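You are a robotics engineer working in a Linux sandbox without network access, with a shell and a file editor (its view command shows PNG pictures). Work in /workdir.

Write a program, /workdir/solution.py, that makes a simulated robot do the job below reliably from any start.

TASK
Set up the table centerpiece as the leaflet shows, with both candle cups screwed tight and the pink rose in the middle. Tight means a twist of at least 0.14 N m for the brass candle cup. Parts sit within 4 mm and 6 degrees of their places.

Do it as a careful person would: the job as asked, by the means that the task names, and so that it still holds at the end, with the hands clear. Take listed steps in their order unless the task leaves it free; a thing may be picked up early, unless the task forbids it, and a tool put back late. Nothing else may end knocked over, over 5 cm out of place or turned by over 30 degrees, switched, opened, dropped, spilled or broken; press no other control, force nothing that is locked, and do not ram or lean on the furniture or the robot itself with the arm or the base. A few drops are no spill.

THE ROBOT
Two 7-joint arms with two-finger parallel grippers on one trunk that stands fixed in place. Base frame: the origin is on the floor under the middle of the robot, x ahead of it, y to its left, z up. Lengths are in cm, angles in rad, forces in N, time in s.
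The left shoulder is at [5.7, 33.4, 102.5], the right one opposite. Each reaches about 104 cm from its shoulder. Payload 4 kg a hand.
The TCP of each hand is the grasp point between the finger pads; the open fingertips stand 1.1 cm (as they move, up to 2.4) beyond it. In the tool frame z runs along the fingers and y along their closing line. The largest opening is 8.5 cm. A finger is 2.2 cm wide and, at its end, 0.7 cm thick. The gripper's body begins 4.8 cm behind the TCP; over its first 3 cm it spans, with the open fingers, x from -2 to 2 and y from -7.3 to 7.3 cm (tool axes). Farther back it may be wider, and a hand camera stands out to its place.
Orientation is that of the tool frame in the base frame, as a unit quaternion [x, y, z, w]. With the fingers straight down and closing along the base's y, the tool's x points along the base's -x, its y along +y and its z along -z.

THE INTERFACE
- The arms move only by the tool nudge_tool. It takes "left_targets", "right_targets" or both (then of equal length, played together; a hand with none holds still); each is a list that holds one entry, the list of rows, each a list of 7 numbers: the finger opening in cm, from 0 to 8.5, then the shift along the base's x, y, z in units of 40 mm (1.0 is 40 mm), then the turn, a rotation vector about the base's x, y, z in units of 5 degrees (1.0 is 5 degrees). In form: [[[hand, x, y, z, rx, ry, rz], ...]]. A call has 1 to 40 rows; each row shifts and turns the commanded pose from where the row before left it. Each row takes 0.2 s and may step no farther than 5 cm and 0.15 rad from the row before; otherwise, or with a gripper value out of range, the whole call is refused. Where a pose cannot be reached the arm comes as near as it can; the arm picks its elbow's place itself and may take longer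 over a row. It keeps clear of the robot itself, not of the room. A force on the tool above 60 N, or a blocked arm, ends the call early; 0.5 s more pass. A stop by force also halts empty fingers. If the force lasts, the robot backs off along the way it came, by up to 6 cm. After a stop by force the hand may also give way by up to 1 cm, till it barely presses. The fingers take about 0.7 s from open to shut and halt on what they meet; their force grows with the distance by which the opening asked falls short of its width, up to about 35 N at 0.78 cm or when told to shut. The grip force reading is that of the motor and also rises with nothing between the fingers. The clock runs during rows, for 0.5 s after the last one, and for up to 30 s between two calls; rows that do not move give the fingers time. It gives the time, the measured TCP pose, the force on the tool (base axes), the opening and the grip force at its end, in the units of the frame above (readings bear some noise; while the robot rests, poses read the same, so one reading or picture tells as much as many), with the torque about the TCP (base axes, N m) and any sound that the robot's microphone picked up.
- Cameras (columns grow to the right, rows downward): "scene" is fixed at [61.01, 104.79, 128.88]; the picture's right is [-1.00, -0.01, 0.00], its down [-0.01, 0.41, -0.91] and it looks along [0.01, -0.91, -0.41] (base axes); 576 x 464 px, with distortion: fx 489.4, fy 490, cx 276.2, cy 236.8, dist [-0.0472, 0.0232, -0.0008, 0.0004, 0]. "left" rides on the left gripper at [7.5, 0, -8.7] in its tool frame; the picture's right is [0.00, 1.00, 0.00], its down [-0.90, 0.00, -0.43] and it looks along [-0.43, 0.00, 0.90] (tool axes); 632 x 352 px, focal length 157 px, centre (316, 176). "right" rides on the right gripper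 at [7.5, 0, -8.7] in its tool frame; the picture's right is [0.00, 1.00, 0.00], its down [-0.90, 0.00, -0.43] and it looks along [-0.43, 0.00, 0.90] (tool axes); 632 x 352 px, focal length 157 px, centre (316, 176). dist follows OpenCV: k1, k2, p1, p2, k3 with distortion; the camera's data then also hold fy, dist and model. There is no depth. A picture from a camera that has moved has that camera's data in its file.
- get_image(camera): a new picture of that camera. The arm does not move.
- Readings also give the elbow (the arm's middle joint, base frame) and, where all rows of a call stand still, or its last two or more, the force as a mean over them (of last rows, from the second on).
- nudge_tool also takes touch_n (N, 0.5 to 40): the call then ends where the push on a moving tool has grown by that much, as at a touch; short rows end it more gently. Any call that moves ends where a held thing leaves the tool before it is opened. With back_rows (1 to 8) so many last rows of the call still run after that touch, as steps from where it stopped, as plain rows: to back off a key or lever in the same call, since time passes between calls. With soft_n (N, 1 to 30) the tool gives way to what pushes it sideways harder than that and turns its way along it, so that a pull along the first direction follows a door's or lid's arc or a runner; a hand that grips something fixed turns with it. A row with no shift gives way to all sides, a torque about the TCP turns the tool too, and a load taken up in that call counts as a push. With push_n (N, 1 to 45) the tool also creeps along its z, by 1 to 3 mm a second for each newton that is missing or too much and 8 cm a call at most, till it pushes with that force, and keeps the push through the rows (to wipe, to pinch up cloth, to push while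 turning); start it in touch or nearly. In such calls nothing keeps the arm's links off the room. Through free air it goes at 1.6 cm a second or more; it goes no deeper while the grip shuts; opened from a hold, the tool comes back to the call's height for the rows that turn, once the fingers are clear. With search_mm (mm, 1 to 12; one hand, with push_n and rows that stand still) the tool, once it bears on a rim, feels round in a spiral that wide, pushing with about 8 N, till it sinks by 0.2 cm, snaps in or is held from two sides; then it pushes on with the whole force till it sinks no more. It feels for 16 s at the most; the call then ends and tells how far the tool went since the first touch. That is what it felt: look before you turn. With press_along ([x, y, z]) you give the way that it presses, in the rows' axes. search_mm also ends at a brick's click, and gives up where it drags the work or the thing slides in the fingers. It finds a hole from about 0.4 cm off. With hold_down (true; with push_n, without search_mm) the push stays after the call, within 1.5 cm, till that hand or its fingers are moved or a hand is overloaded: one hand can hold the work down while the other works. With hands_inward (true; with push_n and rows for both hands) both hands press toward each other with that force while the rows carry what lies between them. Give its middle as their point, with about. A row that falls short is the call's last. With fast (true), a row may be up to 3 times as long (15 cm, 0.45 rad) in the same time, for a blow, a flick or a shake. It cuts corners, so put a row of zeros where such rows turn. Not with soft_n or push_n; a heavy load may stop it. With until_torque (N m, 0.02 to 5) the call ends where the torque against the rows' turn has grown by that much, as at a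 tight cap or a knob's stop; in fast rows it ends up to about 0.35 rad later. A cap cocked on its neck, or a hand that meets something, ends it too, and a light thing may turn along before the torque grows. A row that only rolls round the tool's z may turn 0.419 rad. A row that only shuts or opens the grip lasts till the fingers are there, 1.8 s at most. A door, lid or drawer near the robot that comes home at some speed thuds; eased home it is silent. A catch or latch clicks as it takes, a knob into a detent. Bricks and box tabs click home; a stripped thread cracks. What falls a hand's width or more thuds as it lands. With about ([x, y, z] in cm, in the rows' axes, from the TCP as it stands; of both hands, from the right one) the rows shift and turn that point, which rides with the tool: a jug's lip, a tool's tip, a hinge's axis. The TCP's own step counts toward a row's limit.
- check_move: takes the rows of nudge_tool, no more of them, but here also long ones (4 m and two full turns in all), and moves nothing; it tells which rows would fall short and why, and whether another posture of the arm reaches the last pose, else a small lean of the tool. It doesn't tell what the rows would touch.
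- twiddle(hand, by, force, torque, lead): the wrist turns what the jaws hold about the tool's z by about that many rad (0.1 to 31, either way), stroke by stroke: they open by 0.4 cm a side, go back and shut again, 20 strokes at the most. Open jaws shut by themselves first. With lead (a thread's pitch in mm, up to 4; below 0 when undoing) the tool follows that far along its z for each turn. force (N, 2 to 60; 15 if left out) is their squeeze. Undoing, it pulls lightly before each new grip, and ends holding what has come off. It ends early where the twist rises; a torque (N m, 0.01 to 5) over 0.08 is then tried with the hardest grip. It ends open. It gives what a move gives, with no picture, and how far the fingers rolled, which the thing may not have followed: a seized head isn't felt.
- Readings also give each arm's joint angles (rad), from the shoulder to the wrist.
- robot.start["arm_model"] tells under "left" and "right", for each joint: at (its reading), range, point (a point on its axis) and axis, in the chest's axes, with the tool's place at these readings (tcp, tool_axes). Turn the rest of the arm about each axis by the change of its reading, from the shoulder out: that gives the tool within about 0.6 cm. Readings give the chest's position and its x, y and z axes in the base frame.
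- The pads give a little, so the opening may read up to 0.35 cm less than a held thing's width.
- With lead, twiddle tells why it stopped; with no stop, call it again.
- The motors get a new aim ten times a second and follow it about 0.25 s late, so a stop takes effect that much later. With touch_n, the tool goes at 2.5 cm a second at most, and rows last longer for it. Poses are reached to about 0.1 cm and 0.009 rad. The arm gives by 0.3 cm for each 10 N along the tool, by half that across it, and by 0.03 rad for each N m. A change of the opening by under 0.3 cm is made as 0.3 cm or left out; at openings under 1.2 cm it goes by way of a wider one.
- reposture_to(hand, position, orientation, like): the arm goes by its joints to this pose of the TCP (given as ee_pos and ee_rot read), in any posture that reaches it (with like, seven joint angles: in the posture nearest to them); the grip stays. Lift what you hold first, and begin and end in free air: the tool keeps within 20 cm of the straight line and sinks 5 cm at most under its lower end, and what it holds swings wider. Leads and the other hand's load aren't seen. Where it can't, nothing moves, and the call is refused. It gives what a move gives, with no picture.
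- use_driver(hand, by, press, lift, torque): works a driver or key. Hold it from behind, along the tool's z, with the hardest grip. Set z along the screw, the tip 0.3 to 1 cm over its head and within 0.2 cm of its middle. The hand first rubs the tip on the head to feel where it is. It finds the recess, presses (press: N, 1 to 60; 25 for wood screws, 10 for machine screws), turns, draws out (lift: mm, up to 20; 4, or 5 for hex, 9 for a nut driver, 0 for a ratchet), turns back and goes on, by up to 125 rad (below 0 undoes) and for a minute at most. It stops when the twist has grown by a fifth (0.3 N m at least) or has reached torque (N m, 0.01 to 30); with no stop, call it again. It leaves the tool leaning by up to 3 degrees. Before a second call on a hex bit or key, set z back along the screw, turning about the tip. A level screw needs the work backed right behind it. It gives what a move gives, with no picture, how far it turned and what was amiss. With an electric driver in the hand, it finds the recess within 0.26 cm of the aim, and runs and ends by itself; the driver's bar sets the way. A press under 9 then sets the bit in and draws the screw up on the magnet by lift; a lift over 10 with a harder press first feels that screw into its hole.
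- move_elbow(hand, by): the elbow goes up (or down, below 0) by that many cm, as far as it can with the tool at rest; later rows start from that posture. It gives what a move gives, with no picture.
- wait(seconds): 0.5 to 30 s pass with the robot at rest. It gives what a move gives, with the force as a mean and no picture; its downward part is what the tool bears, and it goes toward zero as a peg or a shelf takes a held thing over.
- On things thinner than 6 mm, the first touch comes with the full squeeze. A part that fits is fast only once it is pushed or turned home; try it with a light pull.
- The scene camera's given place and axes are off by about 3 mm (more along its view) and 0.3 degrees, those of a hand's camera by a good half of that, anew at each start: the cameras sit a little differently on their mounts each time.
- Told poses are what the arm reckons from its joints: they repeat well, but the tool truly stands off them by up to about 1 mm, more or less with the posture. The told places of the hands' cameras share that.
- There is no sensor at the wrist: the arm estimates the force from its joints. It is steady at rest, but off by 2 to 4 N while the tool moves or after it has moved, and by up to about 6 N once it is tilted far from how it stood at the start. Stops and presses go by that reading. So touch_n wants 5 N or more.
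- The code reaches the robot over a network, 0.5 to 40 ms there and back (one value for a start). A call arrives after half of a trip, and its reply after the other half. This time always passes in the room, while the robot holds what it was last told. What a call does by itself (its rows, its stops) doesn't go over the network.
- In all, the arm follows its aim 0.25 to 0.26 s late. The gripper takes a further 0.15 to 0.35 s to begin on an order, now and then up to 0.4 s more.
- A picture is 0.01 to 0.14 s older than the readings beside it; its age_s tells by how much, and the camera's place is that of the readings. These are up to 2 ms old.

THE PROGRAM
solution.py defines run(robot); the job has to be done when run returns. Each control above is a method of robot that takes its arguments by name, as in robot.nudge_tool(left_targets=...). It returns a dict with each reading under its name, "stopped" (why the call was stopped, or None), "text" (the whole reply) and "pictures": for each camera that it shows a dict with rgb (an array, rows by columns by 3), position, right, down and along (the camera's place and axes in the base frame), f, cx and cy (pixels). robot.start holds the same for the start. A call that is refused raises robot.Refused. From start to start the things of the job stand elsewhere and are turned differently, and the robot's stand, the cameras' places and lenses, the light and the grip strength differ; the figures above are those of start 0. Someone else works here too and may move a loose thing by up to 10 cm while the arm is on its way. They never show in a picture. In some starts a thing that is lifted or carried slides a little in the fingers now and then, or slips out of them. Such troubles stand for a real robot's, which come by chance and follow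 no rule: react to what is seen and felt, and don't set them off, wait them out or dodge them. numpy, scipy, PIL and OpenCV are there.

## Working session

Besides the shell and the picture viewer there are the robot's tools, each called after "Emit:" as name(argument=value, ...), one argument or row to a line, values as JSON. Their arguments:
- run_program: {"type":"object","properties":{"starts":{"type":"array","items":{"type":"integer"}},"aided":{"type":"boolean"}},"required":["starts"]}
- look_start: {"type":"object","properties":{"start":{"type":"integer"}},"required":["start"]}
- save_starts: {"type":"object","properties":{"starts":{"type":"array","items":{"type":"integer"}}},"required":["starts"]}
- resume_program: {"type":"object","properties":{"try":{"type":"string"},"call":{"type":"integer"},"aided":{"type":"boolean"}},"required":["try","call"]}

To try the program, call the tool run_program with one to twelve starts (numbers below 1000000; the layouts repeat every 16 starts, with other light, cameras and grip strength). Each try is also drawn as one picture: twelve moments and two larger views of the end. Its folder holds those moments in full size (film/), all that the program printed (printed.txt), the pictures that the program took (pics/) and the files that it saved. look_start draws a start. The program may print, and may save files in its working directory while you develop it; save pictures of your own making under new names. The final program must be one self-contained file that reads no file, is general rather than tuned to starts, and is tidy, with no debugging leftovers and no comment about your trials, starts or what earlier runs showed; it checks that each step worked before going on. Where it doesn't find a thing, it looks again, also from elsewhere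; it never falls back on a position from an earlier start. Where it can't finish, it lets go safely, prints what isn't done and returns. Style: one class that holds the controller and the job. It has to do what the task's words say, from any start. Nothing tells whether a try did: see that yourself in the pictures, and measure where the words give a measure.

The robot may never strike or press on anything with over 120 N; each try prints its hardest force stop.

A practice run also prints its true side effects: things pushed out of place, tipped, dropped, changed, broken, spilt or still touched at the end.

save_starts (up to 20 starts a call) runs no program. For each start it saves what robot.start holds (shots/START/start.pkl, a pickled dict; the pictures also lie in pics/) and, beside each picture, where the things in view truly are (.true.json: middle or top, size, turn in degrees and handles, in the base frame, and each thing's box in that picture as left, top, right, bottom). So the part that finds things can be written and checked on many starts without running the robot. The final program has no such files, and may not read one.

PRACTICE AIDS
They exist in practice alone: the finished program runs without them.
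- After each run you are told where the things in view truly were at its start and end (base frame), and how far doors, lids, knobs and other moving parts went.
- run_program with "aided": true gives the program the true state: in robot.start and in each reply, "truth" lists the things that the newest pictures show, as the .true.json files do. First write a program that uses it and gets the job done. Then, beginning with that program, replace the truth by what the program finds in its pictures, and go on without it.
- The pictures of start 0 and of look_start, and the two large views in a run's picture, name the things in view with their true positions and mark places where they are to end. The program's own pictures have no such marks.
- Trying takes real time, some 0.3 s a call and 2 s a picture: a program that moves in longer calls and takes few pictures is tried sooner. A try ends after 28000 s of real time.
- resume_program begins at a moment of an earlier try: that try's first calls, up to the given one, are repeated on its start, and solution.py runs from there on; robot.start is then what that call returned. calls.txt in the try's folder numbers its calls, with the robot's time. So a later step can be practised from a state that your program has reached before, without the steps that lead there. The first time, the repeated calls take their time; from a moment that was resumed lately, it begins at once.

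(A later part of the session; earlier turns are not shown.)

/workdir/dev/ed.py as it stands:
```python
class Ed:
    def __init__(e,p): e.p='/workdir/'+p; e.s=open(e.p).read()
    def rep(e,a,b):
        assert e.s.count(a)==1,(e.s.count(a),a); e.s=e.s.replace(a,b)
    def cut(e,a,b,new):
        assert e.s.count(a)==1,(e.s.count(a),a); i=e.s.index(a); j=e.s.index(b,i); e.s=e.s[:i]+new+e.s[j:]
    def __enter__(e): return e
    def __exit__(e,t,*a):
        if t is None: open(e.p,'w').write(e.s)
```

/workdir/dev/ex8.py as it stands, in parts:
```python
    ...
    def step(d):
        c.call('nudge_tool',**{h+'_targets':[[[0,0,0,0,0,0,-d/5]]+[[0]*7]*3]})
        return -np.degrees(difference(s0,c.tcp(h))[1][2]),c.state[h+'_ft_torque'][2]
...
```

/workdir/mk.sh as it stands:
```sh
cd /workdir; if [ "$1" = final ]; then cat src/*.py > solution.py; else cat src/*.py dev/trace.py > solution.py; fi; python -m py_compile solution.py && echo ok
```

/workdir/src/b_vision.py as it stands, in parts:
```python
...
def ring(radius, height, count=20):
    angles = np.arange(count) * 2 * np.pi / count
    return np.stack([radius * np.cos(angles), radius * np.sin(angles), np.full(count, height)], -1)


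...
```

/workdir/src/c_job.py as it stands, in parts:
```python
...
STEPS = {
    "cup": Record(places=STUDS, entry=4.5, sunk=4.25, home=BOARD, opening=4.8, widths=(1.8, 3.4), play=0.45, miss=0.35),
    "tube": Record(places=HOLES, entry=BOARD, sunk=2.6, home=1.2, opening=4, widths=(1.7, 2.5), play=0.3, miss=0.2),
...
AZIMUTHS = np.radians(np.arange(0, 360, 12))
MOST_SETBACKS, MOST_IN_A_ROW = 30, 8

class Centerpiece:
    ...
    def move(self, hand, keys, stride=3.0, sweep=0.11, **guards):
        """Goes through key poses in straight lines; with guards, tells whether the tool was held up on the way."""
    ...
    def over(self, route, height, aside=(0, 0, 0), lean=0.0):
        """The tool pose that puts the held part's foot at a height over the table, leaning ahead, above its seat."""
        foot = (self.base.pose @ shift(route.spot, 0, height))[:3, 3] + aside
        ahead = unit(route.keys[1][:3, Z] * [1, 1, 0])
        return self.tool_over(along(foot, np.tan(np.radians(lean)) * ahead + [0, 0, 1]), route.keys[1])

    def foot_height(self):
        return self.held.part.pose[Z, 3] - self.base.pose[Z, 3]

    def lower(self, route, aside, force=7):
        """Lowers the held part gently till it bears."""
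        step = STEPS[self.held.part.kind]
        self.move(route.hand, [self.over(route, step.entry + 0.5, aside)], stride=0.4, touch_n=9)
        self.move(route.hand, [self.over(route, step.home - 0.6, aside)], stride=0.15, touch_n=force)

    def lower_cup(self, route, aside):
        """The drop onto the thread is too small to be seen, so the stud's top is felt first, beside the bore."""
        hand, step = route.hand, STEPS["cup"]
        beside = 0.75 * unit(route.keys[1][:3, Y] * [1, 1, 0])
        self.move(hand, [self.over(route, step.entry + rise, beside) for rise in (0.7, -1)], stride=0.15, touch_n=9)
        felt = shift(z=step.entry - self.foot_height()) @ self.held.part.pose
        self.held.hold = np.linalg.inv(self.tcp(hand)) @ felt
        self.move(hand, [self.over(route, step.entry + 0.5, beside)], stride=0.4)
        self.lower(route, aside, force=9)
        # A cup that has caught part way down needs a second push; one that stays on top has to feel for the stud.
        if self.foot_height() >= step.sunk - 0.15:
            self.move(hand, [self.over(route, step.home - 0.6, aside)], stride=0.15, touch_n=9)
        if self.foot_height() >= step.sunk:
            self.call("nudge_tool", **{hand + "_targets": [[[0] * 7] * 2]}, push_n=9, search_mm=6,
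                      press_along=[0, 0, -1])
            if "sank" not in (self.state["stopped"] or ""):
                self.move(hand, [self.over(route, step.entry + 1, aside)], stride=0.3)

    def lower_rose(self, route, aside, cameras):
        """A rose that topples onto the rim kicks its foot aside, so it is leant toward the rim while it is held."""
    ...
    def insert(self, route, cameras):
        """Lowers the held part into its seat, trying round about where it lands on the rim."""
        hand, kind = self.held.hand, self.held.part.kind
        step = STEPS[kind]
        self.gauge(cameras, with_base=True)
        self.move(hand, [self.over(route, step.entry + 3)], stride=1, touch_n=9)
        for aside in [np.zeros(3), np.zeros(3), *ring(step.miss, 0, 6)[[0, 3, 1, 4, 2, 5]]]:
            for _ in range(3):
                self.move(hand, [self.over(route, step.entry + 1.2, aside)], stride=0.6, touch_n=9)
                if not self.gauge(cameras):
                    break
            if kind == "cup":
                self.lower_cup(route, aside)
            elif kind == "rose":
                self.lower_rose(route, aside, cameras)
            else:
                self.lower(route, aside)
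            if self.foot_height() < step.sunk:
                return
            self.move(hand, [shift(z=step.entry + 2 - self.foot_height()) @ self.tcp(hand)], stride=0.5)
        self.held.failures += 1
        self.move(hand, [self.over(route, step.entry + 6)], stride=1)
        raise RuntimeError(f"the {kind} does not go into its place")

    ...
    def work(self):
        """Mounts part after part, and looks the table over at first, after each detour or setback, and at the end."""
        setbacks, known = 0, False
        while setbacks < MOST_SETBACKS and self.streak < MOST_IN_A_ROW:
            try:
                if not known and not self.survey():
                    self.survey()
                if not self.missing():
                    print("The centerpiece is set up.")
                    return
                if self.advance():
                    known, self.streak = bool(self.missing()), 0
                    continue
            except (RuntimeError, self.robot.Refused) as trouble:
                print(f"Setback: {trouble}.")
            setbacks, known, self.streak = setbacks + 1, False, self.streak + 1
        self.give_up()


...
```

```bash
cd /workdir; PYTHONPATH=dev python - <<'E'
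from ed import Ed
with Ed('src/c_job.py') as e:
    e.rep('widths=(1.8, 3.4), play=0.45, miss=0.35)','widths=(1.8, 3.4), play=0.45, miss=0)')
    e.rep('MOST_SETBACKS, MOST_IN_A_ROW = 30, 8','MOST_ROUNDS, MOST_IN_A_ROW = 50, 12')
    e.rep('''    def lower_cup(self, route, aside):
''','''    def lower_cup(self, route):
''')
    e.rep('''        self.lower(route, aside, force=9)
        # A cup that has caught part way down needs a second push; one that stays on top has to feel for the stud.
        if self.foot_height() >= step.sunk - 0.15:
            self.move(hand, [self.over(route, step.home - 0.6, aside)], stride=0.15, touch_n=9)
''','''        self.lower(route, np.zeros(3), force=9)
        # A cup that has caught part way down needs a firmer push; one that stays on top has to feel for the stud.
        if self.foot_height() >= step.sunk - 0.15:
            self.move(hand, [self.over(route, step.home - 0.9)], stride=0.15, touch_n=15)
''')
    e.rep('''                self.move(hand, [self.over(route, step.entry + 1, aside)], stride=0.3)

    def lower_rose''','''                self.move(hand, [self.over(route, step.entry + 1)], stride=0.3)

    def lower_rose''')
    e.rep('''        for aside in [np.zeros(3), np.zeros(3), *ring(step.miss, 0, 6)[[0, 3, 1, 4, 2, 5]]]:
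''','''        # A cup that has felt for its stud in vain may have dragged the base, so that calls for a new look instead.
        further = [np.zeros(3), *ring(step.miss, 0, 6)[[0, 3, 1, 4, 2, 5]]] if step.miss else []
        for aside in [np.zeros(3), *further]:
''')
    e.rep('self.lower_cup(route, aside)','self.lower_cup(route)')
    e.rep('''        setbacks, known = 0, False
        while setbacks < MOST_SETBACKS and self.streak < MOST_IN_A_ROW:
            try:''','''        rounds, known = 0, False
        while rounds < MOST_ROUNDS and self.streak < MOST_IN_A_ROW:
            rounds += 1
            try:''')
    e.rep('''            setbacks, known, self.streak = setbacks + 1, False, self.streak + 1
''','''            known, self.streak = False, self.streak + 1
''')
E
grep -n -E 'MOST_|lower_cup' dev/trace.py; awk 'length>120' src/*.py; sh mk.sh final; diff dev/final_v4.py solution.py; sed -n 1,250p src/b_vision.py
```

```text
77:MOST_IN_A_ROW=5
ok
762c762
<     "cup": Record(places=STUDS, entry=4.5, sunk=4.25, home=BOARD, opening=4.8, widths=(1.8, 3.4), play=0.45, miss=0.35),
---
>     "cup": Record(places=STUDS, entry=4.5, sunk=4.25, home=BOARD, opening=4.8, widths=(1.8, 3.4), play=0.45, miss=0),
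848c848
< MOST_SETBACKS, MOST_IN_A_ROW = 30, 8
---
> MOST_ROUNDS, MOST_IN_A_ROW = 50, 12
1579c1579
<     def lower_cup(self, route, aside):
---
>     def lower_cup(self, route):
1587,1588c1587,1588
<         self.lower(route, aside, force=9)
<         # A cup that has caught part way down needs a second push; one that stays on top has to feel for the stud.
---
>         self.lower(route, np.zeros(3), force=9)
>         # A cup that has caught part way down needs a firmer push; one that stays on top has to feel for the stud.
1590c1590
<             self.move(hand, [self.over(route, step.home - 0.6, aside)], stride=0.15, touch_n=9)
---
>             self.move(hand, [self.over(route, step.home - 0.9)], stride=0.15, touch_n=15)
1595c1595
<                 self.move(hand, [self.over(route, step.entry + 1, aside)], stride=0.3)
---
>                 self.move(hand, [self.over(route, step.entry + 1)], stride=0.3)
1614c1614,1616
<         for aside in [np.zeros(3), np.zeros(3), *ring(step.miss, 0, 6)[[0, 3, 1, 4, 2, 5]]]:
---
>         # A cup that has felt for its stud in vain may have dragged the base, so that calls for a new look instead.
>         further = [np.zeros(3), *ring(step.miss, 0, 6)[[0, 3, 1, 4, 2, 5]]] if step.miss else []
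>         for aside in [np.zeros(3), *further]:
1620c1622
<                 self.lower_cup(route, aside)
---
>                 self.lower_cup(route)
1751,1752c1753,1755
<         setbacks, known = 0, False
<         while setbacks < MOST_SETBACKS and self.streak < MOST_IN_A_ROW:
---
>         rounds, known = 0, False
>         while rounds < MOST_ROUNDS and self.streak < MOST_IN_A_ROW:
>             rounds += 1
1764c1767
<             setbacks, known, self.streak = setbacks + 1, False, self.streak + 1
---
>             known, self.streak = False, self.streak + 1


# ---------------------------------------------------------------- pictures

TABLE = 74.0


def pose_of(state, hand):
    pose = shift(*state[hand + "_ee_pos"])
    pose[:3, :3] = Rotation.from_quat(state[hand + "_ee_rot"]).as_matrix()
    return pose


def balance(rgb, usable):
    """The picture scaled so that the pale grey of the table top reads (1, 1, 1)."""
    pixels = rgb[::3, ::3][usable[::3, ::3]] + 1
    pixels = pixels[pixels[:, 1] >= np.percentile(pixels[:, 1], 40)]
    chroma = np.log(pixels[:, ::2] / pixels[:, 1:2])
    middle = np.zeros(2)
    for radius in (0.25, 0.15, 0.08):
        spread = length(chroma - middle)
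        grey = spread <= max(radius, np.percentile(spread, 3))
        middle = np.median(chroma[grey], 0)
    return rgb / np.median(pixels[grey], 0).astype(np.float32)


def make_view(camera, picture, robot_balls, correction):
    """A pinhole picture with its camera's told pose and a mask of what the robot doesn't hide."""
    lens = np.array([[picture["f"], 0, picture["cx"] - 0.5],
                     [0, picture.get("fy", picture["f"]), picture["cy"] - 0.5], [0, 0, 1]])
    rgb = np.asarray(picture["rgb"], np.float32)
    height, width = rgb.shape[:2]
    if picture.get("dist") is not None:
        maps = cv2.initUndistortRectifyMap(lens, np.asarray(picture["dist"], float), None, lens,
                                           (width, height), cv2.CV_32FC1)
        rgb = cv2.remap(rgb, *maps, cv2.INTER_CUBIC, borderMode=cv2.BORDER_REPLICATE).clip(0, 255)
    told = shift(*picture["position"])
    told[:3, :3] = Rotation.from_matrix(np.stack([picture[k] for k in ("right", "down", "along")], 1)).as_matrix()
    told = told @ correction
    balls = robot_balls[length(robot_balls[:, :3] - told[:3, 3]) > robot_balls[:, 3] + 0.5]
    view = Record(camera=camera, told=told, pose=told, lens=lens, size=(width, height), balls=balls, maps={})
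    free = ~behind_robot(view, told[:3, 3] + 90 * unit(pixel_rays(view)))
    view.free = cv2.resize(free.astype(np.uint8), view.size, interpolation=cv2.INTER_NEAREST) > 0
    view.colour = balance(rgb, view.free)
    return view


def pixel_rays(view):
    """The rays of unit depth through every fourth pixel, in base axes."""
    rows, columns = np.mgrid[1.5:view.size[1]:4, 1.5:view.size[0]:4]
    return np.stack([columns, rows, np.ones_like(rows)], -1) @ np.linalg.inv(view.lens).T @ view.pose[:3, :3].T


def behind_robot(view, points):
    rays, centres = points - view.pose[:3, 3], view.balls[:, :3] - view.pose[:3, 3]
    nearest = unit(rays) @ centres.T
    aside = length(centres) ** 2 - nearest ** 2
    return ((nearest > 0) & (nearest < length(rays)[..., None]) & (aside < (view.balls[:, 3] + 0.1) ** 2)).any(-1)


def project(view, points):
    rays = local(view.pose, points) @ view.lens.T
    return rays[..., :2] / np.maximum(rays[..., 2:], 0.1)


def sample(image, pixels):
    pixels = pixels.astype(np.float32)
    return cv2.remap(image, pixels[..., 0], pixels[..., 1], cv2.INTER_LINEAR, borderMode=cv2.BORDER_REPLICATE)


# Each colour's hue and how far it may be off (degrees), and the least strength at which it counts in full.
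COLOURS = {"brass": (-73, 13, 0.7), "glass": (-158, 26, 0.13), "wax": (6, 17, 0.7), "stem": (-115, 40, 0.22),
           "pink": (27, 22, 0.35), "wood": (-47, 30, 0.3)}


def ramp(value, low, high):
    return np.clip((value - low) / (high - low), 0, 1)


def likeness(colour, name):
    """How much balanced pixels look like a named colour, from 0 to 1."""
    if name == "dark":
        return -np.log(colour.max(-1) + 0.1)
    logs = np.log(colour + 0.04)
    red, blue = logs[..., 0] - logs[..., 1], logs[..., 2] - logs[..., 1]
    if name == "grey":
        return ramp(np.hypot(red, blue), 0.25, 0.1)
    hue, spread, strength = COLOURS[name]
    off = np.abs(wrap(np.arctan2(blue, red) - np.radians(hue))) / np.radians(spread)
    return ramp(off, 1, 0.6) * ramp(np.hypot(red, blue), strength / 2, strength)


def evidence(view, name):
    """A map of where a picture shows a colour, or the fine grey pattern of white petals."""
    if name not in view.maps:
        smooth, square = cv2.GaussianBlur(view.colour, (0, 0), 0.6), np.ones((3, 3))
        if name == "petals":
            spread = cv2.morphologyEx(np.log(smooth[..., 1] + 0.1), cv2.MORPH_GRADIENT, square)
            found = np.maximum(ramp(spread, 0.06, 0.2), ramp(smooth[..., 1], 0.7, 0.5)) * ramp(smooth[..., 1], 0.2, 0.4)
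            found = np.maximum(found * likeness(smooth, "grey"), likeness(smooth, "pink"))
        else:
            found = likeness(smooth, name)
        if name == "stem":
            # From afar a stem is a thin dark line that has lost most of its green.
            logs, disc = np.log(smooth + 0.04), cv2.getStructuringElement(cv2.MORPH_ELLIPSE, (7, 7))
            darker = cv2.morphologyEx(logs[..., 0], cv2.MORPH_BLACKHAT, disc)
            greener = cv2.morphologyEx(cv2.blur(logs[..., 0] - logs[..., 1], (2, 2)), cv2.MORPH_BLACKHAT, disc)
            found = np.maximum(found, ramp(darker, 0.12, 0.3) * (0.45 + 0.55 * ramp(greener, 0.012, 0.04)))
        view.maps[name] = found.astype(np.float32)
    return view.maps[name]


# ---------------------------------------------------------------- searching the space over the table

CELL = 0.5
ROOM = np.array([[18.0, -42.0, TABLE - 3.75], [116.0, 68.0, TABLE + 20.0]])


def sight_depth(view, blocks):
    """How far each pixel sees before the robot or one of some blocks is in the way."""
    rays = pixel_rays(view)
    depth = np.full(rays.shape[:2], 500.0)
    for solid in blocks:
        ways, start = rays @ solid.pose[:3, :3] + 1e-9, local(solid.pose, view.pose[:3, 3])
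        ends = np.stack([(-solid.half - start) / ways, (solid.half - start) / ways])
        enter, leave = ends.min(0).max(-1), ends.max(0).min(-1)
        depth = np.where((0 < enter) & (enter < leave), np.minimum(depth, enter), depth)
    return cv2.resize(depth, view.size, interpolation=cv2.INTER_NEAREST) * view.free


def vote(views, name, blocks=(), room=ROOM):
    """For each cell of the room, the share of the pictures that see it and show a colour there."""
    nx, ny, nz = ((room[1] - room[0]) / CELL).astype(int) + 1
    total, count = np.zeros((2, nz, ny, nx), np.float32)
    for view in views:
        found = cv2.dilate(evidence(view, name), np.ones((3, 3))) if name == "stem" else evidence(view, name)
        image = np.dstack([found, sight_depth(view, blocks)]).astype(np.float32)
        matrix = view.lens @ (np.linalg.inv(view.pose) @ shift(*room[0]))[:3] * [CELL, CELL, CELL, 1]
        depths = np.add.outer(np.arange(ny) * matrix[2, 1], np.arange(nx) * matrix[2, 0]).astype(np.float32)
        for k in range(nz):
            plane = np.stack([matrix[:, 0], matrix[:, 1], matrix[:, 2] * k + matrix[:, 3]], 1)
            layer = cv2.warpPerspective(image, plane, (nx, ny), flags=cv2.INTER_NEAREST | cv2.WARP_INVERSE_MAP)
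            depth = depths + np.float32(plane[2, 2])
            seen = (depth > 3) & (depth < layer[..., 1])
            total[k] += layer[..., 0] * seen
            count[k] += seen
    return Record(origin=room[0], share=(total / (count + 1.5)).T)


def share_at(votes, points):
    cells = np.moveaxis((points - votes.origin) / CELL, -1, 0)
    return ndimage.map_coordinates(votes.share, cells, order=1, mode="grid-constant")


def best_places(votes, inside, outside, count):
    """Poses on the table at which the inside points of a template have votes and the outside points none."""
    margin = 60
    share = np.pad(np.moveaxis(votes.share, Z, 0), ((0, 0), (margin, margin), (margin, margin)), "edge")
    nx, ny = votes.share.shape[:2]
    yaws = np.radians(np.arange(-90, 270, 3))
    scores = np.zeros((len(yaws), nx, ny), np.float32)
    for score, yaw in zip(scores, yaws):
        for points, sign in ((inside, 1), (outside, -1)):
            cells = np.round((place(turn(Z, yaw), points) + [0, 0, TABLE - votes.origin[Z]]) / CELL).astype(int)
            for i, j, k in cells + [margin, margin, 0]:
                score += share[k, i:i + nx, j:j + ny] * (sign / len(points))
    found = []
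    for _ in range(count):
        k, i, j = np.unravel_index(scores.argmax(), scores.shape)
        found.append((shift(*votes.origin[:2] + CELL * np.array([i, j]), TABLE) @ turn(Z, yaws[k]), scores[k, i, j]))
        scores[:, max(i - 30, 0):i + 30, max(j - 30, 0):j + 30] = -1
    return found


def fill(votes, solid, margin, share=0.0):
    reach = length(solid.half) + margin
    low = np.maximum((solid.pose[:3, 3] - reach - votes.origin) / CELL, 0).astype(int)
    high = np.maximum((solid.pose[:3, 3] + reach - votes.origin) / CELL + 2, 0).astype(int)
    part = votes.share[low[X]:high[X], low[Y]:high[Y], low[Z]:high[Z]]
    centres = votes.origin + CELL * (np.moveaxis(np.indices(part.shape), 0, -1) + low)
    part[distance(solid, centres) < margin] = share


def best_rod(votes, size, girth, lying):
    """The middle, the direction and the mean share of the straight piece with the most votes."""
    cells = np.argwhere(votes.share > max(0.15, 0.4 * votes.share.max()))
    if not len(cells):
        return None, None, 0.0
    seeds = votes.origin + CELL * cells[np.argsort(-votes.share[tuple(cells.T)])[:3000]]
    seeds = seeds[::len(seeds) // 600 + 1]
    axes = [np.array([0.0, 0.0, 1.0])]
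    if lying:
        axes += [aim(*np.radians([heading, lean]))[:3, Z] for heading in range(0, 180, 6) for lean in range(55, 126, 7)]
    axes = np.array(axes)

    def score(middles, directions):
        steps = np.linspace(-size / 2, size / 2, 11)[:, None]
        points = middles[:, None, None] + directions[None, :, None] * steps
        if girth:
            points = (points[..., ::5, None, :] + ring(girth, 0, 8)).reshape(points.shape[:2] + (-1, 3))
        return share_at(votes, points).mean(-1)

    scores = score(seeds, axes)
    scores[seeds[:, Z] > TABLE + 7, 1:] = 0
    seed, axis = np.unravel_index(scores.argmax(), scores.shape)
    near = np.array(list(itertools.product((-0.5, -0.25, 0, 0.25, 0.5), repeat=3)))
    middles = (seeds[seed] + near + np.arange(-3, 3.1, 0.5)[:, None, None] * axes[axis]).reshape(-1, 3)
    directions = unit(axes[axis] + 0.12 * near[::3]) if axis else axes[:1]
    scores = score(middles, directions)
    middle, direction = np.unravel_index(scores.argmax(), scores.shape)
    return middles[middle], directions[direction], scores.max()


# ---------------------------------------------------------------- the things and their shapes


def ring(radius, height, count=20):
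    angles = np.arange(count) * 2 * np.pi / count
    return np.stack([radius * np.cos(angles), radius * np.sin(angles), np.full(count, height)], -1)


def lathe(*profile):
    return np.concatenate([ring(radius, height) for radius, height in profile])


def grid(xs, ys, zs):
    return np.array(list(itertools.product(xs, ys, zs)), float)


BOARD = 3.6
BOARDS = {"base": (19.0, 4.25), "rack": (14.0, 3.5)}
HOLES, STUDS = (-7.0, 0.0, 7.0), (-15.5, 15.5)
LEAFLET_SHEET = shift(0, -9.6, 0) @ turn(X, np.radians(-27))

# Convex pieces whose outlines show in a picture, each with its colour.
OUTLINES = {
    "base": [("wood", grid((-19, 19), (-4.25, 4.25), (0, BOARD)))]
    + [("dark", ring(1.2, BOARD) + [x, 0, 0]) for x in HOLES],
    "rack": [("wood", grid((-14, 14), (-3.5, 3.5), (0, BOARD)))],
    "cup": [("brass", lathe((1.1, 0), (1.1, 1.2))), ("brass", lathe((2.5, 1.2), (2.5, 1.4))),
            ("brass", lathe((1.5, 1.4), (1.5, 3.7))), ("dark", ring(1.17, 3.7))],
    "tube": [("glass", lathe((1.05, 0), (1.05, 8.8)))],
    "candle": [("wax", lathe((1.04, 0.05), (0.98, 6), (0.9, 10), (0.79, 13.6), (0.18, 15.05)))],
    "rose": [("stem", lathe((0.25, 0.08), (0.25, 14.4))),
             ("petals", lathe((0.6, 14.7), (1.5, 15.25), (1.93, 15.95), (1.98, 16.65), (1.2, 17.45)))],
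}

# For each kind of part: how many there are, its colour, the stretch of its axis that shows that colour,
# and the drums (radius, from, to) that cover it.
PARTS = {
```

View /workdir/runs/074_start338/film.png

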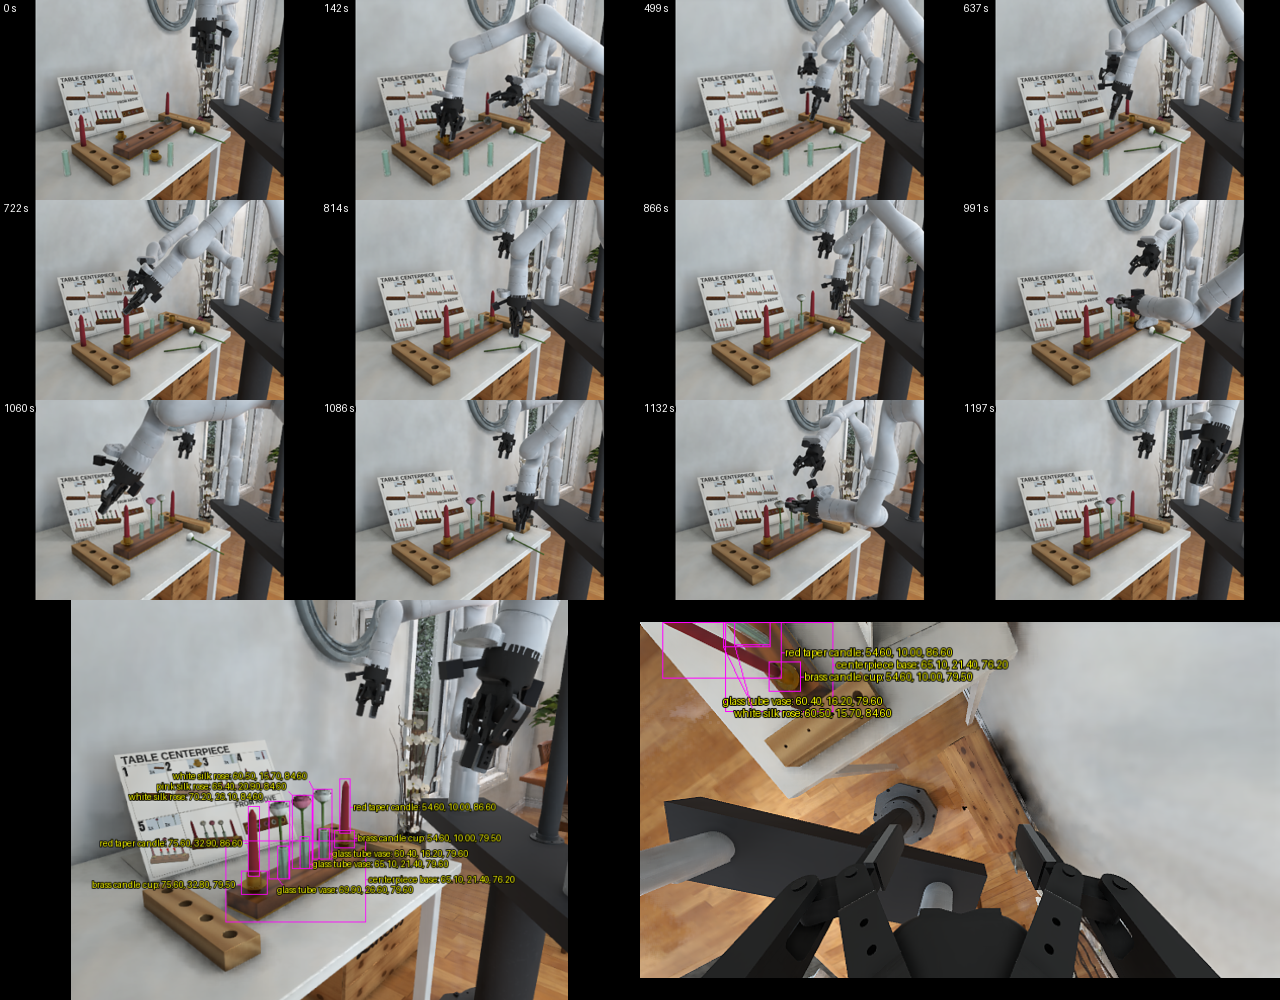

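```bash
cd /workdir && cp solution.py dev/final_v5.py && wc -l solution.py && python -c "import ast;ast.parse(open('solution.py').read());print('ok')" && diff dev/final_v4.py solution.py
```

```text
1772 solution.py
ok
762c762
<     "cup": Record(places=STUDS, entry=4.5, sunk=4.25, home=BOARD, opening=4.8, widths=(1.8, 3.4), play=0.45, miss=0.35),
---
>     "cup": Record(places=STUDS, entry=4.5, sunk=4.25, home=BOARD, opening=4.8, widths=(1.8, 3.4), play=0.45, miss=0),
848c848
< MOST_SETBACKS, MOST_IN_A_ROW = 30, 8
---
> MOST_ROUNDS, MOST_IN_A_ROW = 50, 12
1579c1579
<     def lower_cup(self, route, aside):
---
>     def lower_cup(self, route):
1587,1588c1587,1588
<         self.lower(route, aside, force=9)
<         # A cup that has caught part way down needs a second push; one that stays on top has to feel for the stud.
---
>         self.lower(route, np.zeros(3), force=9)
>         # A cup that has caught part way down needs a firmer push; one that stays on top has to feel for the stud.
1590c1590
<             self.move(hand, [self.over(route, step.home - 0.6, aside)], stride=0.15, touch_n=9)
---
>             self.move(hand, [self.over(route, step.home - 0.9)], stride=0.15, touch_n=15)
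1595c1595
<                 self.move(hand, [self.over(route, step.entry + 1, aside)], stride=0.3)
---
>                 self.move(hand, [self.over(route, step.entry + 1)], stride=0.3)
1614c1614,1616
<         for aside in [np.zeros(3), np.zeros(3), *ring(step.miss, 0, 6)[[0, 3, 1, 4, 2, 5]]]:
---
>         # A cup that has felt for its stud in vain may have dragged the base, so that calls for a new look instead.
>         further = [np.zeros(3), *ring(step.miss, 0, 6)[[0, 3, 1, 4, 2, 5]]] if step.miss else []
>         for aside in [np.zeros(3), *further]:
1620c1622
<                 self.lower_cup(route, aside)
---
>                 self.lower_cup(route)
1751,1752c1753,1755
<         setbacks, known = 0, False
<         while setbacks < MOST_SETBACKS and self.streak < MOST_IN_A_ROW:
---
>         rounds, known = 0, False
>         while rounds < MOST_ROUNDS and self.streak < MOST_IN_A_ROW:
>             rounds += 1
1764c1767
<             setbacks, known, self.streak = setbacks + 1, False, self.streak + 1
---
>             known, self.streak = False, self.streak + 1
```

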